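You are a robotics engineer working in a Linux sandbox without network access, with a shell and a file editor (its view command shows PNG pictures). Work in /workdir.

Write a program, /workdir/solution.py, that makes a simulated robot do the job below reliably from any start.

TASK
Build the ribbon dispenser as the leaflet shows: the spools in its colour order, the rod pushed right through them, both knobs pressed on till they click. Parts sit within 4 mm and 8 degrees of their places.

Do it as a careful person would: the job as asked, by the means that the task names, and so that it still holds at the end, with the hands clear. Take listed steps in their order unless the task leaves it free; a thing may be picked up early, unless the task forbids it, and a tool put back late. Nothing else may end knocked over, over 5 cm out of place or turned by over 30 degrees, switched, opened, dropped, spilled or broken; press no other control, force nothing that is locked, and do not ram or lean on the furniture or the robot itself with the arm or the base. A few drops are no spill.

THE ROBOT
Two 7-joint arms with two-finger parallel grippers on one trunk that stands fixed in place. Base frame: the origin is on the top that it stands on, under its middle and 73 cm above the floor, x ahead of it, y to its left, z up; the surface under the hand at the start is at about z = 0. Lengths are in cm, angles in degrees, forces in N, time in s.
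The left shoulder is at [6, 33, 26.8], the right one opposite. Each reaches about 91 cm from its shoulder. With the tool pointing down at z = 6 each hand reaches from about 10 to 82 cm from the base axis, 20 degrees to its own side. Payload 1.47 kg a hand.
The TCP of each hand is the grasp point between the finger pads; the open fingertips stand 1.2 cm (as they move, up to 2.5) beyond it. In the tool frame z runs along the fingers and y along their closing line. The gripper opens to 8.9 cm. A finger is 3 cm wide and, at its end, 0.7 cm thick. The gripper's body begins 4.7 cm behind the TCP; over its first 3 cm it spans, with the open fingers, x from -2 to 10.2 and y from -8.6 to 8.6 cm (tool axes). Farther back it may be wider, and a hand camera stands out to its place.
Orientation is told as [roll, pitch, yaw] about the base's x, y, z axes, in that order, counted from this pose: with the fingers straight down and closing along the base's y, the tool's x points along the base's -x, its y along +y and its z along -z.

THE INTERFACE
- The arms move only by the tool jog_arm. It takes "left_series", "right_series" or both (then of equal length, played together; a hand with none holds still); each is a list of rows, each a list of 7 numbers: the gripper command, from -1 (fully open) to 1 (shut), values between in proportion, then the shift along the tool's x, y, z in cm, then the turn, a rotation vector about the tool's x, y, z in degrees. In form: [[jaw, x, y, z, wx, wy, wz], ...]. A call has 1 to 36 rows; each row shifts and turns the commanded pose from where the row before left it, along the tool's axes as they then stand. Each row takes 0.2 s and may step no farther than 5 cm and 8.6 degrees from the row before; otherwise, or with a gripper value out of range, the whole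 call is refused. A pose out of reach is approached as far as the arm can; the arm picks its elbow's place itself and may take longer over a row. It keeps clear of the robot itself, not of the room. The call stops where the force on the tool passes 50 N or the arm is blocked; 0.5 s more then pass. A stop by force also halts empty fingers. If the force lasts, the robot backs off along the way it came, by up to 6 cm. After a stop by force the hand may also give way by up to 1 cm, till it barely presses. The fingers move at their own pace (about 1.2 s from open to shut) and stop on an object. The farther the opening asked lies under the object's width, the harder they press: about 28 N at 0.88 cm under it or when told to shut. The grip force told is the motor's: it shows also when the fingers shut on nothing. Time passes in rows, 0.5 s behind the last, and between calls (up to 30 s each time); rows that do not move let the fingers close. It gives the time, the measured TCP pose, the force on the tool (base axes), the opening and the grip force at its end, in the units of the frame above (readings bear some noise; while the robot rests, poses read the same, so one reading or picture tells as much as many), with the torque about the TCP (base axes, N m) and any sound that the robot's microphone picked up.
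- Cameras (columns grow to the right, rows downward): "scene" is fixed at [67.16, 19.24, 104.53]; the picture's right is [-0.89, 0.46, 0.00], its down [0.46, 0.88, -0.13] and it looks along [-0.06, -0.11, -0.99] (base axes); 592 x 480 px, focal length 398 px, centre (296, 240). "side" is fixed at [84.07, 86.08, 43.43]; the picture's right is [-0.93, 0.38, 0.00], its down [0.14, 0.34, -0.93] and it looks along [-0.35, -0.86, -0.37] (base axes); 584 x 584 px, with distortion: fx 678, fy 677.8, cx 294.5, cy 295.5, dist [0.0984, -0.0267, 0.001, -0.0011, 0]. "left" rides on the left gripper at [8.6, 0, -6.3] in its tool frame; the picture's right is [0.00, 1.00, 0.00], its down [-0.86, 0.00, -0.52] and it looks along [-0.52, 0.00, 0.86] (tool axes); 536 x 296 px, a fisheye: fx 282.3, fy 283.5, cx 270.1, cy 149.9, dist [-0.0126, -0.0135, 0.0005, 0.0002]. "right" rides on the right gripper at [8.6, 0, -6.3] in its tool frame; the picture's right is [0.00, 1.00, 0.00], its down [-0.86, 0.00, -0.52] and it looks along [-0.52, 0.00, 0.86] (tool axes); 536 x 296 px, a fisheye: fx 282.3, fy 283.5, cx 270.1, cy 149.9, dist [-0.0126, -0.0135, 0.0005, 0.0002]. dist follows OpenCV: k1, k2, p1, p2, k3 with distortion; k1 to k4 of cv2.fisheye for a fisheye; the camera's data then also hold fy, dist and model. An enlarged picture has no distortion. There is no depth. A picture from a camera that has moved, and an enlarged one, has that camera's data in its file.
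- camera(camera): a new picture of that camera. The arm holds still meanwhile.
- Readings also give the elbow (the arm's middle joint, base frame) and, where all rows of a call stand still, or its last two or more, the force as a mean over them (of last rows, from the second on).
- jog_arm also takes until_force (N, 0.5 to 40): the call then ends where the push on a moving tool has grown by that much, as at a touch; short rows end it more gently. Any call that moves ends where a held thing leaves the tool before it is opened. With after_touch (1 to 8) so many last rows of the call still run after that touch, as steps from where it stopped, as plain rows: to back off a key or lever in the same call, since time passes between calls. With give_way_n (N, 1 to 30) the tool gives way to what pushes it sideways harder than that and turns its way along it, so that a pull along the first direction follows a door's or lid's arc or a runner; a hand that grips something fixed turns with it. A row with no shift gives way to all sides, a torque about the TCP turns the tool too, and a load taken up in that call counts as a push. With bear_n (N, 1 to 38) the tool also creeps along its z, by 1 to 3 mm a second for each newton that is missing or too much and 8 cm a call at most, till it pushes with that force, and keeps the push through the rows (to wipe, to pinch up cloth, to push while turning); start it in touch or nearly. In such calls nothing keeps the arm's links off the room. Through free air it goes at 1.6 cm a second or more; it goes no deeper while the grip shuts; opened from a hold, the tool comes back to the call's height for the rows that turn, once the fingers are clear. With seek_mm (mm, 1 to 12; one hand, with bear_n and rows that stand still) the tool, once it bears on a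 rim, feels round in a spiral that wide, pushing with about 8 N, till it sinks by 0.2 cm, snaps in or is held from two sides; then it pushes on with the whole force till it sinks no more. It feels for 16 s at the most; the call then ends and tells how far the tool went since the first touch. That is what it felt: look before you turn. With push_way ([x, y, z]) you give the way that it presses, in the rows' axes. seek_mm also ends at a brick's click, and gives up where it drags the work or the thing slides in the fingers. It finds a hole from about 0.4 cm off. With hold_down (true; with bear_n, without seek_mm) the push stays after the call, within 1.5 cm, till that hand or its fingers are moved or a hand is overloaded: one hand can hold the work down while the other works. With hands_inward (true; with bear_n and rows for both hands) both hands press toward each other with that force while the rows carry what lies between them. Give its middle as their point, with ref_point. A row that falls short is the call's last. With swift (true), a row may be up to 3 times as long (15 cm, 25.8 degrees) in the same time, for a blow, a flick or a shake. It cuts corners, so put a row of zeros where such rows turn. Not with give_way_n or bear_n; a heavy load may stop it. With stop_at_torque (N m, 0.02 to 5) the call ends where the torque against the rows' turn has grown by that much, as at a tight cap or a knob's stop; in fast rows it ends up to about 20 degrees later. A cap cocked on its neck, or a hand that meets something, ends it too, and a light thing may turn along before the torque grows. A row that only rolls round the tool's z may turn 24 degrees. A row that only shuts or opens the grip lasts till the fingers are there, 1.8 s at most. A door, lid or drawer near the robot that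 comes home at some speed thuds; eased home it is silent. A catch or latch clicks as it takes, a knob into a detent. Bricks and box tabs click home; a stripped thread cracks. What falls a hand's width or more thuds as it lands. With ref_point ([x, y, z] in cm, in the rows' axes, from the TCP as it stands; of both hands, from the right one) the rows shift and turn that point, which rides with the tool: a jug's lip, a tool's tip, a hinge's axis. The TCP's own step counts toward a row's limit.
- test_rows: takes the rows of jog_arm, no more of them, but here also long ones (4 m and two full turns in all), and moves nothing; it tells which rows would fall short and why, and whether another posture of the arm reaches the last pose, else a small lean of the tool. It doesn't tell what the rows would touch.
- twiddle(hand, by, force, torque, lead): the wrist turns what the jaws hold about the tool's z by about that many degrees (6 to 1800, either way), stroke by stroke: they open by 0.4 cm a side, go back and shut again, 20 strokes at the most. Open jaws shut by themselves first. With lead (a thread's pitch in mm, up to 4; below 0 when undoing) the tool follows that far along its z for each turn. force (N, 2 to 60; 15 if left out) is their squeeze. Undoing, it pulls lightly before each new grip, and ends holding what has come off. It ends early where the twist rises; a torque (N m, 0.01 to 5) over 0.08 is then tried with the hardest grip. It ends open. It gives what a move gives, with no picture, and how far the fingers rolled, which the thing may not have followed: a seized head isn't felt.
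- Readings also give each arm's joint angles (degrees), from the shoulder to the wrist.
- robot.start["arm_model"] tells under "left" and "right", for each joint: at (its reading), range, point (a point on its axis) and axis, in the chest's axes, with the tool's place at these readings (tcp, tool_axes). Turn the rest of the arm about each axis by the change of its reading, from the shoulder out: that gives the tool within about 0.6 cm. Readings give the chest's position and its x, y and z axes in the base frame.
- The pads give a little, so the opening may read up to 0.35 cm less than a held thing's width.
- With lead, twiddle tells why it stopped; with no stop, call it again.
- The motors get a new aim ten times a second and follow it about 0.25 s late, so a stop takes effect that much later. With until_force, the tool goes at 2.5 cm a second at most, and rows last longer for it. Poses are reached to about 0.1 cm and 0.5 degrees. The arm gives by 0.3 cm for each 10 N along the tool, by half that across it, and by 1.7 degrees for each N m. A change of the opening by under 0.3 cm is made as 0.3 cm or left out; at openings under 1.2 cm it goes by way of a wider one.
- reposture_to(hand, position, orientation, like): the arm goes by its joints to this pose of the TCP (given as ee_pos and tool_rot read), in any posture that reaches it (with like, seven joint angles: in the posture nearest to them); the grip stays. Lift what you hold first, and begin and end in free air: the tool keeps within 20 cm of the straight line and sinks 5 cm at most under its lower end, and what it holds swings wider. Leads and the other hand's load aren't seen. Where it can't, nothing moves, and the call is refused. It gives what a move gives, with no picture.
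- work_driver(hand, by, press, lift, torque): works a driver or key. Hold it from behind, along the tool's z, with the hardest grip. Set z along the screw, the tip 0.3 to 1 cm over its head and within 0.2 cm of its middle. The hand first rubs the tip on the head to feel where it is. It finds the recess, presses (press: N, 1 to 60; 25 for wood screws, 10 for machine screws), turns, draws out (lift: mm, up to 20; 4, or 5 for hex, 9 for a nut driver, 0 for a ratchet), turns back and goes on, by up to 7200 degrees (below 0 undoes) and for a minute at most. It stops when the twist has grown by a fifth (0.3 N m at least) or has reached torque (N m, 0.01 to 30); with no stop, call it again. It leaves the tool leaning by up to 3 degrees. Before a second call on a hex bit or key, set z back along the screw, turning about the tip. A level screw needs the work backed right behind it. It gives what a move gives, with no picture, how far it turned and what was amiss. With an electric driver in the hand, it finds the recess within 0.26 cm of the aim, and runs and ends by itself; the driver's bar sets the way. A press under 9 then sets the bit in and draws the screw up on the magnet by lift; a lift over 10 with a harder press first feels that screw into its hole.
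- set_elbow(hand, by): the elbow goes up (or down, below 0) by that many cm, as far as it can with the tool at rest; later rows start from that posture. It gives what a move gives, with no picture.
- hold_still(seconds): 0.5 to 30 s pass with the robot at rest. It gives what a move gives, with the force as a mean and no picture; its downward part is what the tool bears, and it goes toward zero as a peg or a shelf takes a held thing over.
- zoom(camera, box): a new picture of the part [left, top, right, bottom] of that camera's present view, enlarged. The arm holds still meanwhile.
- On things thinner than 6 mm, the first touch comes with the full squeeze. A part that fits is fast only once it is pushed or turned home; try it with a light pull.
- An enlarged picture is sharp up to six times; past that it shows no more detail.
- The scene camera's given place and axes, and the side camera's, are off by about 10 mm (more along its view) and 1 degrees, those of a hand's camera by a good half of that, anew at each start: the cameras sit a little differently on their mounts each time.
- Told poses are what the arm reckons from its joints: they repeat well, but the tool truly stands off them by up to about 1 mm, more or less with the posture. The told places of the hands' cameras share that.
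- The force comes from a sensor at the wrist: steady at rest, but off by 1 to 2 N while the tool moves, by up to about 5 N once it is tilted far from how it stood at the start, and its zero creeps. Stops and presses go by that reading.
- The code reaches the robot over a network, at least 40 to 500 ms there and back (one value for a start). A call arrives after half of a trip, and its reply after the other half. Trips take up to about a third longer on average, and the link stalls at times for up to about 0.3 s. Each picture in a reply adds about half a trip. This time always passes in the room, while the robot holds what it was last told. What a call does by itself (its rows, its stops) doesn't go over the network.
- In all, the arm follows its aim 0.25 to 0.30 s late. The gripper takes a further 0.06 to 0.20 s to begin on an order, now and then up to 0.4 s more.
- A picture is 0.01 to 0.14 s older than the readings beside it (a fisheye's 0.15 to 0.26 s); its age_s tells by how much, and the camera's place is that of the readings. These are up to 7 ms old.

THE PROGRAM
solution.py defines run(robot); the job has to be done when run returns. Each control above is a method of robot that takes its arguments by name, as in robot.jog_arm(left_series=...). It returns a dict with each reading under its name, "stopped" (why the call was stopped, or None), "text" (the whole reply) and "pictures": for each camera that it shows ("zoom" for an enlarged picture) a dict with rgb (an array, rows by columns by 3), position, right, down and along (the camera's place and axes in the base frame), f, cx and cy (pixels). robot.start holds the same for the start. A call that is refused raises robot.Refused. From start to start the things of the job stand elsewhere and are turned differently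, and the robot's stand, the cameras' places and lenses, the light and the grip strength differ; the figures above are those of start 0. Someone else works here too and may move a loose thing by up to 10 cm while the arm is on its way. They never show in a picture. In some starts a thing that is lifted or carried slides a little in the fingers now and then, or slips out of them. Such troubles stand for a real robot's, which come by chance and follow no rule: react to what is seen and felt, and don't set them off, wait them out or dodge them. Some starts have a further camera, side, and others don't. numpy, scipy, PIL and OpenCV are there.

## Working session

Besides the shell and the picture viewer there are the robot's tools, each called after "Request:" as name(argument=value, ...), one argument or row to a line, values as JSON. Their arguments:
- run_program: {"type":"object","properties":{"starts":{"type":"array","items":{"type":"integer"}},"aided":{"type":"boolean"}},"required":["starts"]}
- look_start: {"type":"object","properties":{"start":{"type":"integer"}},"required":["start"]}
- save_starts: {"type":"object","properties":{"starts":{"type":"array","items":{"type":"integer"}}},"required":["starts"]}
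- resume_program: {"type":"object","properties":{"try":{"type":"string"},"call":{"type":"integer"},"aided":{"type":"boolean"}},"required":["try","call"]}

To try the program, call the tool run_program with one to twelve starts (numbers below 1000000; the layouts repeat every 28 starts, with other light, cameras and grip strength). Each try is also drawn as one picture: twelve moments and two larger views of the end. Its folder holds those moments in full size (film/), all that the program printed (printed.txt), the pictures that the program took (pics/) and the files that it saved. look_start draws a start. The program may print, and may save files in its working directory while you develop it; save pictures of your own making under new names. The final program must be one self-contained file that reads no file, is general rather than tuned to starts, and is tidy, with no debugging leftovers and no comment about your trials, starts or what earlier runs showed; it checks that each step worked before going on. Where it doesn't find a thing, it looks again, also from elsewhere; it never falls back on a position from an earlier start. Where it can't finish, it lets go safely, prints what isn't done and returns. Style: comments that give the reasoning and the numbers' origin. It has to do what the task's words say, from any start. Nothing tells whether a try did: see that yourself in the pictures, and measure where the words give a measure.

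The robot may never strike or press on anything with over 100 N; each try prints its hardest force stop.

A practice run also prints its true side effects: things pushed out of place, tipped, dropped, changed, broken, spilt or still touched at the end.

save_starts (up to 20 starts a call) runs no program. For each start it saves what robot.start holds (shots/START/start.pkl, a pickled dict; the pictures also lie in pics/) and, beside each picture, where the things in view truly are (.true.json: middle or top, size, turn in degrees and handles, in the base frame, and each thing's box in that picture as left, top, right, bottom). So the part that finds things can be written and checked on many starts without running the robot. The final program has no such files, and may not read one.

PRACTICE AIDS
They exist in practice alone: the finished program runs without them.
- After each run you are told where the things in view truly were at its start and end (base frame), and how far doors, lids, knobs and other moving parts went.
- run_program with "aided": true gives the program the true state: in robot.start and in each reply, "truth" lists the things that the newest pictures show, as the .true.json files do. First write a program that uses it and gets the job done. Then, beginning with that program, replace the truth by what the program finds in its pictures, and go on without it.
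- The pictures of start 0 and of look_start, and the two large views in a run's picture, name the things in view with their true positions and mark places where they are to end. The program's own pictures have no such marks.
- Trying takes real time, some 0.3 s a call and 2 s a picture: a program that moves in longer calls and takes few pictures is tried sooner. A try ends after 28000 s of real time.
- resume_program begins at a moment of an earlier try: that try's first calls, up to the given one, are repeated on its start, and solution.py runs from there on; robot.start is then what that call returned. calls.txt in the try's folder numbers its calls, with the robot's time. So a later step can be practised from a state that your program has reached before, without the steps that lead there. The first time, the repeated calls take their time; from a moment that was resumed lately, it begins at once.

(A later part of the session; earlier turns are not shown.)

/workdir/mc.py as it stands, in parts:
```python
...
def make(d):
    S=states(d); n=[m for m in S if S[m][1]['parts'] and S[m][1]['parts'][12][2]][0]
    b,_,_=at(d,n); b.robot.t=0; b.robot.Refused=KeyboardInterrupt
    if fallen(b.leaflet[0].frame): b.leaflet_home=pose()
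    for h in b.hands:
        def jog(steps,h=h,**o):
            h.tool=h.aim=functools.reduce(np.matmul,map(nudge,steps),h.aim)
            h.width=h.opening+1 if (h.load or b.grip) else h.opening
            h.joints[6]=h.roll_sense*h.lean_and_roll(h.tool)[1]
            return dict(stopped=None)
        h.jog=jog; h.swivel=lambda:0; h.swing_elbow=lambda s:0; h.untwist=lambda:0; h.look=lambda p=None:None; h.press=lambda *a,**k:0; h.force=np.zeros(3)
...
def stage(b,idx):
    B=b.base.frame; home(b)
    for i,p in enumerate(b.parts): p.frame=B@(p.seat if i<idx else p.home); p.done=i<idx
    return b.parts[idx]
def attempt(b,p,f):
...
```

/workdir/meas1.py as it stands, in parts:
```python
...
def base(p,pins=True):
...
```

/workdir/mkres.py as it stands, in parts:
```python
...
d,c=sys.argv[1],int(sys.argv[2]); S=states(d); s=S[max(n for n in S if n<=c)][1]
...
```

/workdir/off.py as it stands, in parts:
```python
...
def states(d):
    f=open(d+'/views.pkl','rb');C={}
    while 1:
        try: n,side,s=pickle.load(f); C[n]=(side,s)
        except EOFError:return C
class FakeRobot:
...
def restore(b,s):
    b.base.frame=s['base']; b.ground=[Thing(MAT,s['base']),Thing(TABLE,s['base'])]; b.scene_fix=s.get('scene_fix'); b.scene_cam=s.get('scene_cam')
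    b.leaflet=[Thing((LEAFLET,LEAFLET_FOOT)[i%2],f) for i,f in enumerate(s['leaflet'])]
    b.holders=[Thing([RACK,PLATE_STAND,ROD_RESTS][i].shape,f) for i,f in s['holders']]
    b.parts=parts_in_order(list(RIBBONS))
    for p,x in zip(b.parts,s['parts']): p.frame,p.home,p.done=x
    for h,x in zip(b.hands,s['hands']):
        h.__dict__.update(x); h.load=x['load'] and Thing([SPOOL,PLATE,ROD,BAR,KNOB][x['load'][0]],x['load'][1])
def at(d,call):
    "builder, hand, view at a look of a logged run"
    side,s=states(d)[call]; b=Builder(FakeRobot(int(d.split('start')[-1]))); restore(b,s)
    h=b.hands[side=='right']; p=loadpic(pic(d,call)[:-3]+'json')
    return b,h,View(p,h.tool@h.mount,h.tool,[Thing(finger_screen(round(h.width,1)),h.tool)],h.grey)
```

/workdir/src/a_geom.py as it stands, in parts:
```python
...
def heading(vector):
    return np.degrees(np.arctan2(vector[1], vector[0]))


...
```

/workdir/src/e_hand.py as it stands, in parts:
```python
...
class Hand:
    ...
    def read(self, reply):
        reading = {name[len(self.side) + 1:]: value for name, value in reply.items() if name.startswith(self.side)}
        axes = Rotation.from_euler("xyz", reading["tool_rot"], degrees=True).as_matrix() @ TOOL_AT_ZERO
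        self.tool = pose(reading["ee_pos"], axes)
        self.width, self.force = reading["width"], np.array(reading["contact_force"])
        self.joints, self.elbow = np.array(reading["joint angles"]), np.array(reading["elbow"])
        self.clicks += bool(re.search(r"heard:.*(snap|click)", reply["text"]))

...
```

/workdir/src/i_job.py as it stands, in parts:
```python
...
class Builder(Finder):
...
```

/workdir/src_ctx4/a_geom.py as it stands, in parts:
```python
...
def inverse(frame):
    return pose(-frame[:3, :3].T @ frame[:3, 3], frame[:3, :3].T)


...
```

```bash
cd /workdir && cat src/c_kit.py src/g_bench.py
```

```text
# --------------------------------------------------------------------------------------------------
# The kit. Its sizes are measured on the parts; where anything stands is always found in pictures.
# --------------------------------------------------------------------------------------------------

BASE_HEIGHT = 2.2     # the base's top over the mat
MAT_HEIGHT = 1.1      # the mat's top over the table
POCKET_PITCH = 2.36
SLOT_Y = 12.8         # the end plates' slots, from the middle of the row
AXLE_Z = 1.5          # the spools' bores and the plates' holes over the top of the base, or of a rack
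PIN_X, PIN_Y, PIN_TOP = 5.2, 10.5, 2.2
COLLAR = 0.3          # the bar rests on a collar round each pin
ROD_LENGTH = 27.9     # from the handle to the tip


def base_shape():
    """Origin on top, in the middle of the pockets; x towards the pins, y from red to black."""
    shape = Shape(0.4)
    shape.rectangle(-3.6, 6.4, -14.5, 14.5, 0)
    pockets = [((i - 4.5) * POCKET_PITCH, 0.975) for i in range(10)] + [(-SLOT_Y, 0.315), (SLOT_Y, 0.315)]
    for (y, half), (chamfer, z) in itertools.product(pockets, ((0, -0.125), (0.122, 0))):
        shape.rectangle(-2.14 - chamfer, 2.14 + chamfer, y - half - chamfer, y + half + chamfer, z)
    shape.solid((-3.6, -14.5, -BASE_HEIGHT), (6.4, 14.5, -0.11))
    for side in (-1, 1):
        foot = np.array([PIN_X, side * PIN_Y, 0])
        shape.circle(foot + COLLAR * Z, Z, 0.7)
        shape.circle(foot + PIN_TOP * Z, Z, 0.25)
        shape.round(foot + COLLAR * Z, foot + (PIN_TOP - 0.35) * Z, 0.345)
        shape.solid(foot - (0.7, 0.7, 0), foot + (0.7, 0.7, COLLAR), 2)
        shape.solid(foot - (0.3, 0.3, 0), foot + (0.3, 0.3, PIN_TOP), 2)
        for x in (-4.5, 4.0):  # the cleats that hold the base's corners
            shape.solid((x, side * 12.3, -BASE_HEIGHT), (x + 3.4, side * 15.5, -1.2))
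    shape.paint, shape.painted = "walnut", grid((-2.9, 3.3, 5.5), (-13.5, -7, 0, 7, 13.5), (0,))
    return shape


def spool_shape():
    """Origin in the middle, y along the bore."""
    shape = Shape(0.25)
    for side in (-1, 1):
        for y, radius in ((0.9, 2.495), (0.9, 2.09), (0.9, 1.195), (0.9, 0.78), (0.765, 2.495), (0.765, 2.31)):
            shape.circle(side * y * Y, Y, radius)
        shape.solid((-2.5, side * 0.765, -2.5), (2.5, side * 0.9, 2.5), 1)
    shape.round(-0.765 * Y, 0.765 * Y, 2.31)
    shape.solid((-2.31, -0.8, -2.31), (2.31, 0.8, 2.31), 1)
    shape.painted = np.vstack([apply(turn(Y, spin), [(2.31, -0.35, 0), (2.31, 0, 0), (2.31, 0.35, 0),
                                                     (1.65, -0.9, 0), (1.65, 0.9, 0)]) for spin in range(0, 360, 15)])
    return shape


def plate_shape():
    """Origin in the hole, y through it, z from the tenon to the round top."""
    shape = Shape(0.2)
    for y in (-0.3, 0.3):
        shape.circle(y * Y, Y, 0.55)
        shape.circle(y * Y + 0.5 * Z, Y, 2.8, 180)
        shape.lines(*[(x, y, z) for x, z in ((2.8, 0.5), (2.8, -1.5), (2.0, -1.5), (2.0, -3.0),
                                             (-2.0, -3.0), (-2.0, -1.5), (-2.8, -1.5), (-2.8, 0.5))])
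    shape.solid((-2.8, -0.3, -2.3), (2.8, 0.3, 3.3), 1)
    shape.solid((-2.8, -0.3, -1.5), (2.8, 0.3, 0.5))
    shape.solid((-2.0, -0.3, -3.0), (2.0, 0.3, 0))
    shape.paint, shape.painted = "beech", grid((-1.4, 1.4), (-0.3, 0.3), (-0.7, 0.8, 2.2))
    return shape


def rod_shape():
    """Origin where the shaft leaves the handle, y from the tip to the handle."""
    shape = Shape(0.15, most=40)
    shape.circle(0.1 * Y, Y, 0.86)
    shape.circle(2.45 * Y, Y, 0.74)
    shape.round(0 * Y, 2.2 * Y, 0.89)
    shape.round(0 * Y, (0.6 - ROD_LENGTH) * Y, 0.37)
    shape.round((0.6 - ROD_LENGTH) * Y, -ROD_LENGTH * Y, 0.37, 0.13)
    shape.solid((-0.87, 0.03, -0.87), (0.87, 2.3, 0.87), 1)
    shape.solid((-0.36, 0.6 - ROD_LENGTH, -0.36), (0.36, 0, 0.36), 1)
    shape.paint, shape.painted = "red", np.vstack([apply(turn(Y, spin), grid((0.89,), (0.6, 1.2, 1.8), (0,)))
                                                   for spin in range(0, 360, 30)])
    return shape


def rod_tip_shape():
    """The rod's last 3 cm, origin at the tip. The shaft mirrors the room in stripes, so the cone counts more."""
    shape = Shape(0.03, most=20)
    shape.circle(0 * Y, Y, 0.13)
    shape.round(0 * Y, 0.6 * Y, 0.13, 0.37)
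    shape.round(0.6 * Y, 3 * Y, 0.37)
    return shape.solid((-0.14, 0.03, -0.14), (0.14, 3, 0.14), 1)


def bar_shape():
    """Origin in the middle, y along the bar, z along its holes."""
    shape = Shape(0.15, most=30)
    for z in (-0.5, 0.5):
        shape.rectangle(-0.795, 0.795, -11.98, 11.98, z)
        for side in (-1, 1):
            shape.circle(side * PIN_Y * Y + z * Z, Z, 0.4)
    shape.solid((-0.8, -11.98, -0.5), (0.8, 11.98, 0.5))
    shape.paint, shape.painted = "beech", np.vstack([grid((0,), range(-9, 10, 3), (-0.5, 0.5)),
                                                     grid((-0.8, 0.8), range(-9, 10, 6), (0,))])
    return shape


def knob_shape():
    """Origin in the mouth of its bore, z towards its dome."""
    shape = Shape(0.1)
    for z, radius in ((0, 0.38), (0, 0.9), (1.4, 0.9)):
        shape.circle(z * Z, Z, radius)
    shape.round(0 * Z, 1.4 * Z, 0.9)
    shape.round(1.4 * Z, 1.66 * Z, 0.9, 0.35)
    shape.solid((-0.9, -0.9, 0), (0.9, 0.9, 1.4), 2)
    shape.solid((-0.45, -0.45, 1.3), (0.45, 0.45, 1.65), 2)
    shape.paint, shape.painted = "red", np.vstack([apply(turn(Z, spin), [(0.9, 0, 0.7), (0.4, 0, 1.65)])
                                                   for spin in range(0, 360, 45)])
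    return shape


BASE, SPOOL, PLATE, ROD, ROD_TIP, BAR, KNOB = (make() for make in (
    base_shape, spool_shape, plate_shape, rod_shape, rod_tip_shape, bar_shape, knob_shape))

# In the base's axes, as its cleats are fixed to the mat.
MAT = Shape().block((-8.0, -38.7, -BASE_HEIGHT - MAT_HEIGHT), (22.5, 38.7, -BASE_HEIGHT))
TABLE = Shape().block((-200, -200, -20), (200, 200, -BASE_HEIGHT - MAT_HEIGHT))
# To both sides lies other people's work, with things as tall as the leaflet.
UNCHARTED = Shape().solid((-60, -200, -4), (28, -53, 24)).solid((-60, 53, -4), (28, 200, 24))


class Holder:
    """Blocks of beech on the mat that hold parts ready in their slots. It is looked for as a whole, with the parts."""

    def __init__(self, blocks, part, slots, bare, sweep=180):
        self.shape, self.filled, self.part, self.slots = Shape(0.15), Shape(), part, slots
        self.sweep = sweep  # the turn after which it looks the same again
        for low, high in blocks:
            self.shape.block(low, high)
        for shape, offset in [(self.shape, 0 * Z), *[(part, slot) for slot in slots]]:
            self.filled.include(shape, offset)
        self.filled.paint, self.filled.painted = "beech", bare


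RACK = Holder([((-2.9, -10.5, 0), (2.9, 10.5, 1.4))], SPOOL, grid([0], spread(8.4, 4.2), [1.4 + AXLE_Z]),
              grid((-2.4, 2.4), (-10.1, -6.3, -2.1, 2.1, 6.3, 10.1), [1.4]))
PLATE_STAND = Holder([((-2.95, -6, 0), (2.95, 6, 2))], PLATE, grid([0], (-3, 3), [2 + AXLE_Z]),
                     grid((-2.2, 2.2), (-5.3, -1.5, 1.5, 5.3), [2]))
ROD_RESTS = Holder([((x, y - 0.6, 0), (x + 0.85, y + 0.6, 2.3)) for x in (-1.3, 0.45) for y in (-7.85, 7.85)], ROD,
                   grid([0], [13.9], [2]), grid((-0.9, 0.9), (-7.85, 7.85), [2.3]), sweep=360)


def leaflet_shape():
    """An A3 board, origin in its middle, x out of its face, z to its title: its outline and its three dark drawings."""
    shape = Shape(0.5)
    for outline in (((-21, -14.85), (21, -14.85), (21, 14.85), (-21, 14.85), (-21, -14.85)),
                    ((1.0, -7.3), (18.7, -7.3), (18.7, -13.4), (1.0, -13.4), (1.0, -7.3)),
                    ((-20.2, 6.7), (-11.7, 4.9), (-10.7, 7.1), (-19.2, 8.75), (-20.2, 6.7)),
                    ((-16.7, -7.9), (-18.2, -10.9), (-4.1, -13.9), (-2.9, -11.3))):
        shape.lines(*[(0, y, z) for y, z in outline])
    return shape.solid((-0.5, -21, -14.85), (0, 21, 14.85))


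LEAFLET = leaflet_shape()
LEAFLET_INK = np.array([(0, y, z) for y, z in (
    (2.5, -9), (6, -12), (10, -9), (14, -12), (17.5, -9), (-16, -9.5), (-12, -10.5), (-8, -11), (-5, -12),
    (-18, 7.3), (-13, 6.3), (5, 7.5), (15.5, 7.5), (-5, 7.5))])
LEAFLET_PAPER = np.array([(0, y, z) for y, z in (
    (-19, -13.3), (-14.5, -13.6), (-0.8, -12.5), (-0.8, -8.5), (-6, -6.8), (-19.5, -6.5), (12, -5), (18, -5.5),
    (-15, 10.5), (-18, 4.2), (-8.7, 8.5), (1, 9.3), (12, 9.3), (-14, 2), (-5, 2), (4, 2), (14, 2), (20, -13.5))])
LEAFLET_SPOOLS = [(0, 3.4 + 1.44 * place, -9.55) for place in range(10)]  # in its drawing from above
# The board leans back by 30 degrees on a flat foot, with a rib between the two.
LEAFLET_FOOT = Shape().block((-20, -21, -0.3), (0, 21, 0.2)).solid((-18, -0.5, 0), (-7, 0.5, 12))
LEAFLET_TO_FOOT = shift(z=-14.85) @ turn(Y, 30)
LEAFLET_UPRIGHT, LEAFLET_FALLEN = shift(z=13.2) @ turn(Y, -30), shift(z=11) @ turn(Y, -134)  # over the table
# --------------------------------------------------------------------------------------------------
# The bench: what stands where, and how the hands get about among it
# --------------------------------------------------------------------------------------------------

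PARK_HEIGHT = 38     # the fingertips then clear the leaflet's top edge, 26 cm up, by a hand's width
PARK_SPOTS = {"left": (42, 17), "right": (42, -17)}  # from the shoulders
LIGHT_TOUCH = 4      # N: above the sensor's error in motion, below the 6 N at which the mat begins to slide
LINK_RADIUS = 5.3    # of the arm's links and joints
SWIVELS = spread(45, 15)  # of the elbow, out of its highest place
# The upper arm's root is thicker and bulges towards the trunk: balls, by their offset, their place along it and radius.
ARM_ROOT = np.array([(4, 0, 6.75), (4, 3, 6.75), (4, 6, 6.75), (3, 9, 6.9), (2, 12, 6.4), (0, 7, 6.3), (0, 10, 6.3)])


class Bench:
    def __init__(self, robot):
        self.robot = robot
        self.hands = [Hand(robot, side) for side in ("left", "right")]
        self.away = set()  # the parked hands
        self.base, self.ground, self.leaflet, self.holders, self.parts = Thing(BASE, None), [], [], [], []

    def things(self, *but):
        return [thing for thing in [self.base, *self.leaflet, *self.holders, *self.parts]
                if thing.frame is not None and thing not in but]

    def move_base(self, change):
        """The base has turned out to lie elsewhere; so then does the mat, with all that is on it."""
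        for thing in self.ground + self.things(*self.leaflet):
            thing.frame = change @ thing.frame
        for hand in self.hands:
            hand.base = change @ hand.base

    def nearest_hand(self, point):
        return min(self.hands, key=lambda hand: np.linalg.norm(point - hand.shoulder))

    def yaws(self, *turns):
        """Headings that are counted from the base's."""
        return heading(self.base.frame[:3, 0]) + np.array(turns)

    # ---- Room to move

    def room(self, tool, opening, *but):
        """How near the gripper comes to anything."""
        skin = apply(tool, gripper_shape(round(opening, 1)).skin)
        return min((thing.distance(skin) for thing in self.ground + self.things(*but)), default=2)

    def elbow_room(self, hand, tool, swivel):
        """How near the arm beyond its root comes to the leaflet, the one tall thing on the bench; 2 cm are ample."""
        spine = hand.posture(tool, swivel)
        if spine is None:
            return -LINK_RADIUS
        points = np.vstack(np.linspace(spine[:-1], spine[1:], 20))
        points = points[np.linalg.norm(points - hand.shoulder, axis=1) > 9]
        return min((thing.distance(points, LINK_RADIUS + 2) - LINK_RADIUS for thing in self.leaflet), default=2)

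    def arm_room(self, hand, tool, swivel):
        """The same with the arm's root, which may be within a few mm of the leaflet's corner all the time."""
        spine, room = hand.posture(tool, swivel), self.elbow_room(hand, tool, swivel)
        if spine is None:
            return room
        upper = unit(spine[1] - spine[0])
        inward = unit(np.cross(Z, upper)) * np.sign(hand.shoulder[1] * hand.lean_back(spine))
        balls = spine[0] + ARM_ROOT[:, :2] @ [inward, upper]
        return min([room, *[(thing.distances(balls) - ARM_ROOT[:, 2]).min() for thing in self.leaflet]])

    def arm_fits(self, hand, tool):
        return any(self.elbow_room(hand, tool, swivel) > 0.6 for swivel in sorted(SWIVELS, key=abs))

    def strays(self, tool):
        """Whether the gripper is where unknown things may stand."""
        skin = apply(tool, gripper_shape(FULL_OPENING).skin)
        return bool(self.ground) and Thing(UNCHARTED, self.base.frame).distance(skin) < 1

    def passes(self, hand, tool):
        if hand.load:  # with room for it to slide down in the fingers by 1 cm, or to tip by 14 degrees
            skin = apply(tool @ hand.load.frame, hand.load.shape.skin)
            skin[:, 2] -= np.maximum(np.linalg.norm(skin - tool[:3, 3], axis=1) / 4, 1)
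            if min(thing.distance(skin) for thing in self.ground + self.things()) < 0.7:
                return False
        return (hand.keeps_off_wall(tool, 13) and self.room(tool, max(hand.width, hand.opening)) > 1.0
                and not self.strays(tool) and self.arm_fits(hand, tool))

    def route(self, hand, target):
        """Up, across and down again, no higher than it takes to clear everything; None if no height does."""
        for height in np.arange(min(hand.tool[2, 3], target[2, 3]), PARK_HEIGHT + 5):
            start, end = (hand.raised(tool, height) for tool in (hand.tool, target))
            way = hand.between(start, end, 1.5)
            stops = [start, *[hand.raised(tool, 0) for tool in way[5:-3:6]], end]
            if all(self.passes(hand, tool) for leg in zip(stops, stops[1:]) for tool in hand.between(*leg, 1.5)):
                return stops
        return None

    def follow(self, hand, targets, then=None):
        """Moves through the targets in stretches, between which the elbow is put in order.

        Left to itself it wanders, in the end to the wall behind. So it is kept straight up or, where the upper
        arm may graze the leaflet on the way or at the pose that it is then to take, steered step by step.
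        """
        poses, done = hand.path(targets, 3.5), 0
        tools = [*poses, poses[-1] if then is None else then]
        rooms = np.array([[self.arm_room(hand, tool, swivel) for swivel in SWIVELS] for tool in tools])
        tight = (rooms.min(1) < 1) & [hand.keeps_off_wall(tool, -6) for tool in tools]  # an upright arm can't swivel
        for index, steer in enumerate(tight[1:]):
            if index > done and (steer or index in (done + 9, len(poses) - 1)):
                stretch, done = poses[done + 1:index + 1], index
                if not any(map(self.strays, stretch)):
                    hand.move(*stretch, step=2.0 if hand.load else 3.6)
                elif hand.feel(*stretch, force=LIGHT_TOUCH + 1, step=0.5):
                    raise Mishap(f"the {hand.side} hand met something")
            if steer:
                self.steer_elbow(hand, rooms[index], rooms[index + 1:][tight[index + 1:]].min(0))
            elif index == done and not tight[index] and self.passes(hand, hand.tool):
                hand.untwist()

    def steer_elbow(self, hand, here, ahead):
        """To the swivel with the most room, ahead and on the elbow's way to it; of equal ones a near, small one."""
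        now = hand.swivel()
        on_the_way = [here[(SWIVELS - now) * (SWIVELS - swivel) <= 0].min() for swivel in SWIVELS]
        effort = (abs(SWIVELS - now) + 2 * abs(SWIVELS)) / 600 + abs(SWIVELS) * list(map(hand.turns_root_back, SWIVELS))
        hand.swing_elbow(SWIVELS[np.argmax(np.minimum(ahead, on_the_way) - effort)])

    def travel(self, hand, target, then=None, alone=True):
        """Brings the hand to the target; unless it is a helper, the other hand makes way first."""
        for other in self.hands:
            if alone and other is not hand:
                self.park(other)
        ends = self.route(hand, target)
        if ends is None:
            raise Mishap(f"no free way for the {hand.side} hand")
        self.away.discard(hand)
        self.follow(hand, [*ends, target], then)

    def park(self, hand):
        """Out to its own side, clear of the other arm and of the scene camera's view, with the upper arm upright."""
        if hand not in self.away:
            target = shift(*hand.shoulder[:2] + PARK_SPOTS[hand.side], PARK_HEIGHT) @ FINGERS_DOWN
            ends = self.route(hand, target) if self.leaflet else None
            self.follow(hand, ends or [shift(z=PARK_HEIGHT - hand.tool[2, 3]) @ hand.tool, target])
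            self.away.add(hand)

    def go_and_see(self, hand, point, yaws, pitches, distance, alone=True):
        """Takes the first of these stands that has room, with the point in the middle of the picture. False if none."""
        for pitch, yaw in itertools.product(pitches, yaws):
            tool = turn(Z, yaw) @ turn(Y, pitch) @ FINGERS_DOWN
            tool = pose(point - apply(tool @ hand.mount, distance * Z), tool[:3, :3])
            hand.opening = FULL_OPENING
            if hand.reaches(tool) and self.arm_fits(hand, tool) and self.room(tool, FULL_OPENING) > 1.5:
                if self.route(hand, tool):
                    self.travel(hand, tool, alone=alone)
                    return True
        return False

    # ---- The hands' cameras

    def calibrate(self, hand):
        """Finds how the camera sits on its mount, and the base's exact pose, from views of the base all round."""
        fits, hand.base, hand.mount = [], self.base.frame, hand.told_mount
        for y, roll, pitch, distance in ((6, 0, -10, 27), (8, 0, 0, 19), (8, -80, 0, 19), (-6, -40, -20, 19),
                                         (-6, 70, 0, 19), (8, 60, 20, 19), (10, 110, 0, 21), (10, -30, -20, 21)):
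            spot = apply(hand.base, (1.5, y, 0))
            if len(fits) == 6 or not self.go_and_see(hand, spot, [hand.bearing(pose(spot)) + roll], [pitch], distance):
                continue
            view = hand.look(apply(hand.base, grid((-4, 7), (y - 7, y + 7), [0])) if fits else None)
            view.grey = hand.grey = mat_hue(view, hand.base)
            # The scene camera is up to 4 cm off; a hand's views disagree by up to 2 cm till they are reconciled.
            fit = self.fit_base(view, hand.base, (4.5, 2.2, 2.2, 1.0)[min(len(fits), 3)])
            log(' view', fit.quality, difference(pose(), fit.frame), difference(hand.base, fit.frame)[:3])
            if fit.quality > 0.45:
                fits.append(fit)
                hand.base = pose(fit.point) @ turn(Z, heading(fit.frame[:3, 0]))
                fits = self.reconcile(hand, fits) if len(fits) > 2 else fits
        if len(fits) > 3:  # pictures tell the height to 3 mm only
            fits = self.reconcile(hand, fits, height=self.touch(hand, apply(hand.base, (4.0, 3.0, 0))))
        log('calib', hand.side, np.r_[difference(hand.told_mount, hand.mount), hand.base[:2, 3], heading(hand.base[:3, 0])].round(3).tolist(), hand.base[2, 3], [round(float(f.quality), 2) for f in fits])
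        if sum(fit.quality > 0.55 for fit in fits) < 4:
            raise Mishap(f"the {hand.side} camera's views of the base don't agree")
        for thing in [self.base, *self.ground]:
            thing.frame = hand.base

    def fit_base(self, view, guess, reach):
        """The base within reach cm of the guess. It fits nearly as well one pocket or one chamfer's width aside."""
        slack, step = (1, 1, 1, 1, 1, 2), max(reach / 15, 0.2)
        fit = best_fit(BASE, [guess @ turn(Z, spin) for spin in spread(reach / 1.5, 1.5)],
                       grid(spread(reach, step), spread(reach, step), spread(reach / 1.5, 2.5 * step)),
                       [view], slack, self.leaflet, blur=0.2)
        fit = max((Fit(BASE, fit.frame @ shift(y=aside), [view], slack, self.leaflet)
                   for aside in spread(reach + 1, POCKET_PITCH)), key=lambda fit: fit.quality)
        for _ in range(2):
            offsets = grid(*[spread(0.3, 0.05)] * 2, spread(0.3, 0.15)) @ view.camera[:3, :3].T
            fit = max(fit, best_fit(BASE, [fit.frame], offsets, [view], slack, self.leaflet, blur=0.04),
                      key=lambda fit: fit.quality)
        return fit

    def reconcile(self, hand, fits, height=None):
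        """Sets the camera's mount and the base's pose so that all these fits agree; gives them as they then are."""
        def misses(values):
            hand.mount = hand.told_mount @ nudge(values[:6])
            hand.base = shift(*values[6:8], values[8] if height is None else height) @ turn(Z, values[9])
            residuals = [values[:6]]
            for view, local, pixels, normals, weights, _ in (match for fit in fits for match in fit.matches):
                view.camera = view.tool @ hand.mount
                residuals.append(weights * ((view.project(apply(hand.base, local)) - pixels) * normals).sum(1))
            return np.concatenate(residuals)

        views = [match[0] for fit in fits for match in fit.matches]
        values = np.r_[difference(hand.told_mount, hand.mount), hand.base[:3, 3], heading(hand.base[:3, 0])]
        for _ in range(3):  # with the views in agreement, edges that lie close together are told apart anew
            values = least_squares(misses, values, loss="soft_l1", f_scale=1.0).x
            misses(values)
            fits = [Fit(BASE, hand.base, [view], (0.003, 0.003, 0.003, 0.01, 0.01, 0.01), self.leaflet, reach=0.06)
                    for view in views]
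        return fits

    def touch(self, hand, spot):
        """The height of the surface near the spot, as the fingertips feel it."""
        hand.opening = 1.8
        tool = pose(spot + fingertip(hand.opening) * Z) @ turn(Z, heading(spot - hand.shoulder)) @ FINGERS_DOWN
        self.travel(hand, shift(z=2) @ tool)
        if not hand.feel(shift(z=-2) @ tool, force=4, step=0.15):
            raise Mishap(f"the {hand.side} hand doesn't feel the base")
        height = hand.tool[2, 3] - fingertip(hand.width)
        hand.move(shift(z=4) @ tool)
        return height
```

```bash
cd /workdir && python3 - <<'E'
s=open('mc.py').read()
s=s.replace("b,_,_=at(d,n); b.robot.t=0","b=Builder(FakeRobot(int(d.split('start')[-1]))); restore(b,S[n][1]); b.robot.t=0")
open('mc.py','w').write(s)
E
cat mkres.py dev_res.py; ls runs/045_start5607; grep -nE "MISHAP|leant|END|==" runs/045_start5607/log.txt | tail -20; cat src/e_hand.py
```

```text
# mkres.py RUNDIR CALL: writes dev_model.py with the arm model and the builder's state, for resumed runs: b = resumed(robot)
import pickle,sys,base64
exec(open('off.py').read())
d,c=sys.argv[1],int(sys.argv[2]); S=states(d); s=S[max(n for n in S if n<=c)][1]
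m=FakeRobot(int(d.split('start')[-1])).start['arm_model']
w,z=scene_of(d,0); big=mosaic(w,z,3); big['rgb']=cv2.imencode('.jpg',big['rgb'],[1,88])[1].tobytes()
s['big']=big; s['scene_cam']=s['scene_fix']@told_camera(w) if 'scene_fix' in s else s['scene_cam']
src=open('off.py').read(); src=src[src.index('def restore'):src.index('def at(')]
open('dev_model.py','w').write('import base64\nARM_MODEL = %r\nSTATE = pickle.loads(base64.b64decode(%r))\n'%(m,base64.b64encode(pickle.dumps(s)))+src+'''def resumed(robot):
    robot = Spy(robot); robot.start = dict(robot.hold_still(seconds=0.5), arm_model=ARM_MODEL); b = Builder(robot)
    now = [(h.tool, h.width) for h in b.hands]; restore(b, STATE)
    for h, x in zip(b.hands, now): h.tool, h.width = x
    b.first_view = View(dict(STATE['big'], rgb=cv2.imdecode(np.frombuffer(STATE['big']['rgb'], np.uint8), 1)), STATE['scene_cam'])
    return b
''')
def run(robot):
    b = resumed(robot)
    bar = b.parts[13]; bar.frame = None
    with contextlib.suppress(Lost): b.install(bar, sure=False)
    b.tidy_up()
    log('END', b.robot.n, b.robot.t, [h.clicks for h in b.hands])
calls.pkl
calls.txt
film.png
log.txt
printed.txt
solution.py
views.pkl
240:== black spool 1 call 582 t 1037.1
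264:MISHAP the black spool isn't in its place yet 634
265:== black spool 2 call 635 t 1104.0
283:== first end plate 0 call 681 t 1167.9
295:== second end plate 0 call 705 t 1209.8
333:== rod 0 call 753 t 1281.9
340:MISHAP the left arm fell short: stopped in row 11 (left hand): the held thing left the tool; the commanded pose is now the measured one 762
341:== rod 1 call 764 t 1306.2
367:MISHAP no grasp for the rod where it lay 822
368:== rod 2 call 823 t 1427.1
390:MISHAP no grasp for the rod where it lay 863
391:== rod 3 call 864 t 1502.3
411:MISHAP no grasp for the rod where it lay 902
412:== rod 4 call 903 t 1577.5
434:MISHAP no grasp for the rod where it lay 943
435:== rod 5 call 944 t 1655.2
455:MISHAP no grasp for the rod where it lay 982
456:== rod 6 call 983 t 1729.4
479:MISHAP no grasp for the rod where it lay 1024
481:END 1028 1815.6 [0, 0]
# --------------------------------------------------------------------------------------------------
# One arm with its gripper and its camera
# --------------------------------------------------------------------------------------------------

FULL_OPENING = 8.9
TOOL_AT_ZERO = np.diag([-1.0, 1.0, -1.0])             # the tool's axes where its angles read zero
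FINGERS_DOWN = pose(axes=np.diag([1.0, -1.0, -1.0]))  # the camera on the +x side, the fingers closing along y


class Mishap(Exception):
    """A step didn't go as planned; it may be tried again."""


class Lost(Exception):
    """The job can't be finished."""


def fingertip(opening):
    """How far the fingertips stand beyond the TCP: they swing on 5.5 cm links, from 1.2 cm (open) to 2.5."""
    return np.sqrt(5.5 ** 2 - (opening / 2 - 0.9) ** 2) - 3.0


@functools.cache
def gripper_shape(opening):
    shape, half, tip = Shape(), opening / 2, fingertip(opening)
    for side in (-1, 1):
        shape.solid((-1.5, side * half, tip - 4.0), (1.5, side * (half + 0.7), tip))            # finger
        shape.solid((-0.9, side * half, tip - 4.0), (0.9, side * (half + 1.25), tip - 0.9))     # its backing
        shape.solid((-1.5, side * half, tip - 6.0), (1.5, side * (half + 3.0), tip - 3.6))      # knuckle
        shape.solid((-1.5, side * 2.0, -9.5), (1.5, side * (6.4 + half / 2), tip - 5.9))        # links
    shape.solid((-2.0, -5.2, -7.7), (2.0, 5.2, -4.7))                                           # palm
    shape.solid((-3.8, -5.2, -16.0), (3.8, 5.2, -7.7))                                          # body
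    shape.solid((-6.0, -2.0, -12.5), (-3.8, 2.0, -8.0))                                         # box on its back
    shape.solid((7.0, -1.4, -9.0), (10.6, 1.4, -5.2))                                           # camera
    return shape


@functools.cache
def finger_screen(opening):
    """The fingers as they hide things from the hand's camera, a little larger than they are."""
    shape, half, tip = Shape(), opening / 2, fingertip(opening)
    for side in (-1, 1):
        shape.solid((-1.7, side * half, -5), (1.7, side * (half + 1.0), tip + 0.2))
        shape.solid((-1.3, side * half, -5), (1.3, side * (half + 1.5), tip - 0.7))
    return shape


class Hand:
    def __init__(self, robot, side):
        self.robot, self.side = robot, side
        self.opening, self.grey, self.clicks, self.bumps = FULL_OPENING, (0, 0), 0, 0
        self.load = None  # what it holds, posed in the tool's axes
        self.base = None  # the base's pose as this arm reckons it: the two differ by a mm or so
        self.read(robot.start)
        self.aim = self.tool
        self.lens = robot.camera(camera=side)["pictures"][side]
        self.mount = self.told_mount = inverse(self.tool) @ told_camera(self.lens)

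        self.model = model = {name: np.array(robot.start["arm_model"][side][name])
                              for name in ("at", "point", "axis", "tcp", "tool_axes")}
        self.chest = pose(robot.start["chest position"], np.transpose(robot.start["chest axes"]))
        shoulder, elbow, wrist = model["point"][[1, 3, 5]]
        self.shoulder = apply(self.chest, shoulder)
        self.upper_arm, self.forearm = np.linalg.norm(elbow - shoulder), np.linalg.norm(wrist - elbow)
        self.elbow_offset = np.linalg.norm(np.cross(elbow - shoulder, model["axis"][2]))
        self.hand_length = abs((model["tcp"] - wrist) @ model["axis"][6])
        self.wrist_offset = np.linalg.norm(np.cross(model["tcp"] - wrist, model["axis"][6]))
        self.roll_sense = -np.sign((model["tcp"] - wrist) @ model["axis"][6])

    def read(self, reply):
        reading = {name[len(self.side) + 1:]: value for name, value in reply.items() if name.startswith(self.side)}
        axes = Rotation.from_euler("xyz", reading["tool_rot"], degrees=True).as_matrix() @ TOOL_AT_ZERO
        self.tool = pose(reading["ee_pos"], axes)
        self.width, self.force = reading["width"], np.array(reading["contact_force"])
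        self.joints, self.elbow = np.array(reading["joint angles"]), np.array(reading["elbow"])
        self.clicks += bool(re.search(r"heard:.*(snap|click)", reply["text"]))

    @property
    def holding(self):
        """Told to go 1 cm under a part's width, empty fingers get there."""
        return self.width > self.opening + 0.4

    # ---- The arm's geometry

    def bearing(self, tool):
        return heading(tool[:3, 3] - self.shoulder)

    def lean_and_roll(self, tool):
        """The tool's lean off the vertical as a rotation vector, and its roll from the middle of the wrist's range."""
        lean = unit(np.cross(-Z, tool[:3, 2])) * angle_between(-Z, tool[:3, 2])
        return lean, (heading((turn(-lean) @ tool)[:3, 0]) - self.bearing(tool) + 180) % 360 - 180

    def posture(self, tool, swivel=0):
        """The arm's spine from the shoulder to the gripper, with the elbow swung that far out of its highest place.

        None where the elbow would be folded up or stretched straight.
        """
        down = tool[:3, 2]
        top = tool[:3, 3] - self.hand_length * down
        along = top - self.shoulder
        for _ in range(3):  # the wrist stands off the tool's axis on the side that the forearm comes from
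            wrist = top - self.wrist_offset * unit(along - (along @ down) * down)
            span, line = np.linalg.norm(wrist - self.shoulder), unit(wrist - self.shoulder)
            part = (span ** 2 + self.upper_arm ** 2 - self.forearm ** 2) / (2 * span)
            bend = (np.cos(np.radians(swivel)) * unit(Z - line[2] * line)
                    + np.sin(np.radians(swivel)) * unit(line[0] * Y - line[1] * X))
            elbow = self.shoulder + part * line + np.sqrt(max(self.upper_arm ** 2 - part ** 2, 0)) * bend
            along = wrist - elbow
        if not 17 < span < self.upper_arm + self.forearm - 1.0:
            return None
        upper = unit(elbow - self.shoulder)
        crank = elbow + self.elbow_offset * unit((line @ upper) * upper - line)  # the upper arm's axis ends here
        return np.array([self.shoulder, crank, elbow, wrist, top, tool[:3, 3] - 16 * down])

    def swivel(self):
        """How far the elbow now stands out of its highest place."""
        spines = {swivel: self.posture(self.tool, swivel) for swivel in range(-90, 91, 5)}
        return min(spines, key=lambda swivel: abs(swivel) if spines[swivel] is None
                   else np.linalg.norm(spines[swivel][2] - self.elbow))

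    def lean_back(self, spine):
        """How far the upper arm stands out behind the shoulder, where a wall may be."""
        return (self.shoulder - spine[1]) @ unit((spine[3] - self.shoulder) * (1, 1, 0))

    def keeps_off_wall(self, tool, limit=11):
        spine = self.posture(tool)
        return spine is not None and self.lean_back(spine) < limit

    def turns_root_back(self, swivel):
        """Whether this swivel points the upper arm so far across the trunk that its bulging root faces that wall."""
        spine = self.posture(self.tool, swivel)
        return spine is not None and heading(spine[1] - spine[0]) * np.sign(self.shoulder[1]) < -70

    def reaches(self, tool):
        """Whether it gets there with the wrist neither straight nor flipped, and 20 degrees off its last stop."""
        if not self.keeps_off_wall(tool):
            return False
        elbow, wrist, top = self.posture(tool)[2:5]
        return (angle_between(wrist - elbow, tool[:3, 2]) > 32 and angle_between(top - wrist, tool[:3, 0]) < 155
                and unit(top - wrist) @ (unit(wrist - self.shoulder) + Z) > -0.3)

    def raised(self, tool, height):
        """The pose lifted to that height at least, and drawn in or out where it lies too far or too near."""
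        tool, out = shift(z=max(height - tool[2, 3], 0)) @ tool, unit((tool[:3, 3] - self.shoulder) * (1, 1, 0))
        tools = (pose(step * out) @ tool for step in sorted(spread(20, 1), key=abs))
        return next(filter(self.keeps_off_wall, tools), tool)

    def reckon(self, joints):
        """The elbow's place and the tool's pose at these joint angles."""
        frames = [self.chest]
        for point, axis, angle in zip(self.model["point"], self.model["axis"], joints - self.model["at"]):
            frames.append(frames[-1] @ pose(point) @ turn(unit(axis), angle) @ pose(-point))
        return apply(frames[3], self.model["point"][3]), frames[-1] @ pose(self.model["tcp"], self.model["tool_axes"].T)

    def between(self, start, end, step):
        """Poses from start to end, rolling the way round that stays within the wrist's range."""
        (lean0, roll0), (lean1, roll1) = self.lean_and_roll(start), self.lean_and_roll(end)
        near_stop = np.sign(self.roll_sense * self.joints[6])  # at half a turn, only the joint tells which side
        roll0, roll1 = (roll + 360 * near_stop if roll * near_stop < -165 and abs(self.joints[6]) > 120 else roll
                        for roll in (roll0, roll1))
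        first = np.r_[start[:3, 3], lean0, roll0 + self.bearing(start)]
        change = np.r_[end[:3, 3], lean1, roll1 + self.bearing(end)] - first
        turning = np.linalg.norm(change[3:6]) + abs(change[6])
        count = int(np.ceil(max(np.linalg.norm(change[:3]) / step, turning / min(8, 6 * step), 1)))
        states = first + np.arange(1, count + 1)[:, None] / count * change
        return [pose(state[:3]) @ turn(state[3:6]) @ turn(Z, state[6]) @ FINGERS_DOWN for state in states]

    # ---- Moving

    def jog(self, steps, **options):
        jaw = float(np.clip(1 - 2 * self.opening / FULL_OPENING, -1, 1))
        rows = [[jaw, *map(float, step)] for step in steps]
        for first in range(0, len(rows), 36):
            reply = self.robot.jog_arm(**{self.side + "_series": rows[first:first + 36]}, **options)
            self.read(reply)
            if reply["stopped"]:
                break
        # Rows count from the commanded pose, round which the tool scatters by 0.4 mm. So that pose is reckoned
        # from the rows and only drawn towards the reading, unless a stop has set it anew.
        self.aim = functools.reduce(np.matmul, map(nudge, steps), self.aim)
        distance, angle = apart(self.aim, self.tool)
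        share = 1 if reply["stopped"] or distance > 0.25 or angle > 1 else 0.35
        self.aim = self.aim @ nudge(share * difference(self.aim, self.tool))
        return reply

    def path(self, targets, step):
        poses = [self.aim]
        for target in targets:
            poses += self.between(poses[-1], target, step)
        return poses

    def steps_to(self, targets, step):
        poses = self.path(targets, step)
        return [difference(a, b) for a, b in zip(poses, poses[1:])]

    def move(self, *targets, step=3.0):
        """Through free air, step cm to a row."""
        reply = self.jog(self.steps_to(targets, step))
        if not reply["stopped"] and apart(self.tool, targets[-1])[0] > 0.25:  # it began bent by a push
            reply = self.jog(self.steps_to(targets[-1:], step))
        distance, angle = apart(self.tool, targets[-1])
        self.bumps += bool(reply["stopped"] and not self.load)
        if reply["stopped"] or distance > 1 or angle > 3 or np.linalg.norm(self.force) > 18:
            trouble = Lost if self.bumps > 2 else Mishap  # something unseen stands in the way
            raise trouble(f"the {self.side} arm fell short: {reply['stopped'] or 'held back or out of reach'}")

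    def settle(self, target, lever):
        """Goes by the readings till points as far as lever from the TCP are within 0.8 mm sideways.

        The joints stick in small steps and then jump, so each new try takes a run-up.
        """
        self.move(target, step=1.0)
        for _ in range(4):
            aside, turned = np.linalg.norm((self.tool - target)[:2, 3]), apart(self.tool, target)[1]
            if np.hypot(aside, lever * np.radians(turned)) < 0.08:
                break
            self.move(shift(0.06, 0.06, 0.6) @ target @ turn(Z, 1.5), target, step=0.3)

    def feel(self, *targets, force, step=0.3):
        """Towards the targets; True if the push grew by force on the way. Short steps keep the overshoot small."""
        stopped = self.jog(self.steps_to(targets, step), until_force=force)["stopped"]
        if stopped and "force" not in stopped:
            raise Mishap(f"the {self.side} arm fell short: {stopped}")
        return bool(stopped)

    def press(self, force, floor):
        """From a light touch: pushes down up to the force, the TCP's height floor or a click, and eases off.

        The arm gives mostly in its shoulder, by 0.4 mm a newton. Aimed straight down it would therefore also
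        shove outward and drag the loose mat; so it aims round the shoulder and yields to what pushes sideways.
        """
        rest, clicks, aim = self.force, self.clicks, self.tool[:3, 3]
        out = self.tool[:3, 3] - self.shoulder
        way = np.r_[out[:2] * out[2] / (out[:2] @ out[:2]), -1]
        for _ in range(14):
            push = self.force - rest
            if push[2] > force - 1 or self.tool[2, 3] < floor or self.clicks > clicks:
                break
            step = way * np.clip(0.04 * (force - push[2]), 0.08, 0.12 + force / 250) + np.r_[0.015 * push[:2], 0]
            aim = aim + step
            if self.jog([np.r_[step @ self.tool[:3, :3], 0, 0, 0]])["stopped"]:
                return
            log('   press', self.tool[:3, 3], self.force)
        self.jog([np.r_[(self.tool[:3, 3] - aim) @ self.tool[:3, :3] / 2, 0, 0, 0]] * 2)
        log('   eased', self.tool[:3, 3], self.force)
        self.aim = self.tool

    def reposture(self, miss):
        """With the tool at rest, to the posture near by that brings miss(joints, elbow) nearest to zero."""
        def misses(joints):
            elbow, tool = self.reckon(joints)
            return np.r_[difference(self.tool, tool), miss(joints, elbow)]

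        angles = Rotation.from_matrix(self.tool[:3, :3] @ TOOL_AT_ZERO).as_euler("xyz", degrees=True)
        before = self.joints
        like = least_squares(misses, self.joints).x
        self.read(self.robot.reposture_to(hand=self.side, position=self.tool[:3, 3].tolist(),
                                          orientation=angles.tolist(), like=like.tolist()))
        self.aim = self.tool
        log('  repostured', self.side, before, self.joints, self.elbow)

    def swing_elbow(self, swivel):
        """In short stages, since the joints' straight way leads the tool astray."""
        now = self.swivel()
        if abs(swivel - now) > 5 and self.posture(self.tool) is not None:
            stages = np.linspace(now, swivel, int(abs(swivel - now) / 21) + 2)[1:]
            for spine in [self.posture(self.tool, stage) for stage in stages]:
                if spine is not None:
                    self.reposture(lambda joints, elbow: 0.2 * (elbow - spine[2]))

    def untwist(self):
        """Takes the roll out of the upper arm, in stages as well; not where that would lean it back.

        With the hand out to the side some roll is left in, lest the arm's bulging root turn to the front.
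        """
        spine, goal = self.posture(self.tool), np.clip(self.joints[0] + self.joints[2], -20, 0)
        if abs(self.joints[2] - goal) < 20 or spine is None or self.lean_back(spine) > 7:
            return
        if self.lean_back(spine) * np.sign(self.joints[1]) > 3:
            return  # a shoulder that faces away from the hand can come round only while the upper arm is upright
        if abs(self.swivel()) > 20:  # from there, the roll might as well be taken out by letting the elbow sink
            self.swing_elbow(15 * np.sign(self.swivel()))
        for roll in np.linspace(self.joints[2], goal, int(abs(self.joints[2] - goal) / 28) + 2)[1:]:
            self.reposture(lambda joints, elbow: 0.05 * np.r_[joints[2] - roll, elbow - spine[2]])

    def set_opening(self, opening):
        self.opening = opening
        self.jog(np.zeros((3, 6)))

    # ---- Looking

    def look(self, points=None):
        """The camera's whole view, or an enlarged one round the points."""
        self.read(self.robot.hold_still(seconds=0.5))  # a picture is up to 0.26 s older than its readings
        if points is None:
            picture = self.robot.camera(camera=self.side)["pictures"][self.side]
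        else:
            local = apply(inverse(self.tool @ self.mount), points)
            local[:, 2] = np.maximum(local[:, 2], 0.1)
            box = square_round(lens_pixels(self.lens, local), self.lens)
            picture = self.robot.zoom(camera=self.side, box=box)["pictures"]["zoom"]
        # The camera's axes are told more finely than the tool's angles.
        self.tool = pose(self.tool[:3, 3], (told_camera(picture) @ inverse(self.told_mount))[:3, :3])
        fingers = Thing(finger_screen(round(self.width, 1)), self.tool)
        return View(picture, self.tool @ self.mount, self.tool, [fingers], self.grey)


def square_round(pixels, picture):
    """A square box within the picture round those pixels that it holds, for six times enlargement at most."""
    size = np.array(picture["rgb"].shape[1::-1])
    pixels = np.clip(pixels, 0, size)
    half = np.clip(np.ptp(pixels, axis=0).max() / 2 + 4, size.max() / 12, size.min() / 2)
    middle = np.clip((pixels.min(0) + pixels.max(0)) / 2, half, size - half)
    return [int(value) for value in (*(middle - half), *(middle + half))]
```

```bash
cd /workdir; cp -r src src_ctx11; cat > t48.py <<'E'
exec(open('mc.py').read())
b=make('runs/045_start5607'); B=b.base.frame
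S=states('runs/045_start5607'); s=S[max(n for n in S if n<=823)][1]
f=s['parts'][12][0]; print(f)
g=inverse(s['base'])@f; print(g[:3,3], heading(g[:3,1]))
for i,x in enumerate(s['parts']):
    if x[0] is not None: print(i,(inverse(s['base'])@x[0])[:3,3])
for i,x in s['holders']: print(i,(inverse(s['base'])@x)[:3,3], heading((inverse(s['base'])@x)[:3,0]))
p=stage(b,12); attempt(b,p,B@g)
E
python3 t48.py; sed -n 341,392p runs/045_start5607/log.txt | cut -c1-200
```

```text
== rod 1 call 764 t 1306.2
survey 0.72 [-0.12 -0.07 -0.01  0.   -0.    0.09]
leaflet 0.82 [21.2  -0.75 13.5 ]
  repostured left [ 32.8  30.1  20.1  47.1 -10.1 104.2 -66. ] [ 42.6  29.1   1.5  47.5  -0.6 103.6 -70.2] [19.81 20.21 49.89]
  ends 0.23 [0.15, 0.15]
  search [0.74, 0.65, 0.4, 0.39, 0.05, 0.06, 0.0, -0.01]
  repostured left [ 24.6  -6.3 -24.1  96.4  -2.4  89.4  35.6] [ 0.2 -5.7 -1.5 96.4  0.  89.3 33.7] [ 8.32 33.11 56.5 ]
  repostured right [ 20.4  24.4  20.6  80.3 -10.2  69.  -37.4] [ 36.4  23.3  -0.4  80.2  -0.4  68.6 -42.9] [ 19.2  -23.31  51.61]
  ends 0.83 [0.41, 0.52]
examine rod 0.83 [16.07 11.35 -1.37  1.    0.04  4.83]
   colours [([4.32, 0.92, 0.25]), ([4.4 , 0.69, 0.21]), ([4.37, 0.65, 0.25])]
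  repostured left [ 32.1  29.   22.1  91.7 -11.9  61.7  22.5] [49.1 27.4  0.9 91.8 -0.2 60.9 15.2] [17.81 19.2  50.4 ]
 base 0.85 635 [-0. -0.  0.] 0.86 [-0. -0. -0.]
 inspect red spool 0.89 278 ((0.05248745467966123), (0.03281913135341252))
 inspect orange spool 0.9 323 ((0.05388743077092898), (-0.014844407014201977))
 inspect yellow spool 0.88 433 ((0.12401226268313507), (-0.006820968069134459))
 inspect green spool 0.86 547 ((0.06543654537165258), (0.014363908490949484))
 inspect teal spool 0.87 674 ((0.049207156579153144), (0.020876370539076206))
 inspect blue spool 0.87 590 ((0.1903973843991884), (0.04512113269038931))
 inspect purple spool 0.86 473 ((0.13457042138431619), (0.04135803584534159))
 inspect pink spool 0.88 432 ((0.10072536969937974), (0.03307747445021603))
 inspect white spool 0.76 316 ((0.10400275224105178), (0.02645798829998469))
 inspect black spool 0.9 276 ((0.06705842627442746), (0.045337005966835875))
 inspect first end plate 0.81 146 ((0.08047915311386947), (0.03687400839415478))
 inspect second end plate 0.79 146 ((0.04843470054627396), (0.031708724270533395))
 off rod 16.12 -2.84
MISHAP no grasp for the rod where it lay 822
== rod 2 call 823 t 1427.1
  repostured left [ 27.7  -6.1 -46.6  96.5  -4.2  87.6 -18.7] [  4.3  -4.7 -24.9  96.7  -1.8  87.3 -20.5] [ 8.49 34.97 56.41]
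survey 0.72 [-0.11 -0.07 -0.01  0.   -0.    0.09]
leaflet 0.83 [21.2  -0.75 13.49]
  repostured right [ 27.2  35.4  20.3  63.  -11.7  83.4 -64.5] [ 38.6  34.    1.4  63.4  -0.7  82.5 -69.9] [ 22.1  -20.    48.21]
  ends 0.83 [0.41, 0.51]
examine rod 0.83 [16.05 11.33 -1.34  0.91  0.03  4.85]
   colours [([4.36, 0.9 , 0.27]), ([4.53, 0.69, 0.19]), ([4.28, 0.7 , 0.27])]
 base 0.86 627 [-0.   -0.02  0.13] 0.87 [-0.   -0.01  0.12]
 inspect red spool 0.9 276 ((0.05317977338236328), (0.018109599541628718))
 inspect orange spool 0.89 323 ((0.059938185637645025), (0.0024243000024415373))
 inspect yellow spool 0.88 433 ((0.12848617697652776), (0.008368638095514136))
 inspect green spool 0.86 554 ((0.05914941387180675), (0.00923035398643579))
 inspect teal spool 0.88 676 ((0.060866599309308565), (0.013405997995370456))
 inspect blue spool 0.87 593 ((0.22037869746856614), (0.015303100780727608))
 inspect purple spool 0.85 475 ((0.10993955662250686), (0.024871951850727658))
 inspect pink spool 0.88 429 ((0.0877264114683291), (0.015937740038771686))
 inspect white spool 0.76 319 ((0.12385591712071735), (0.005442225814602075))
 inspect black spool 0.89 276 ((0.03739447624604642), (0.05932252684283412))
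 inspect first end plate 0.82 146 ((0.06373359024884676), (-0.0029696340532003873))
 inspect second end plate 0.78 146 ((0.021221845821195025), (0.024751947431924215))
 off rod 16.11 -2.81
MISHAP no grasp for the rod where it lay 863
== rod 3 call 864 t 1502.3
survey 0.72 [-0.11 -0.05 -0.01  0.    0.   -0.04]Traceback (most recent call last):
  File "/workdir/t48.py", line 2, in <module>
    b=make('runs/045_start5607'); B=b.base.frame
  File "<string>", line 10, in make
IndexError: list index out of range
```

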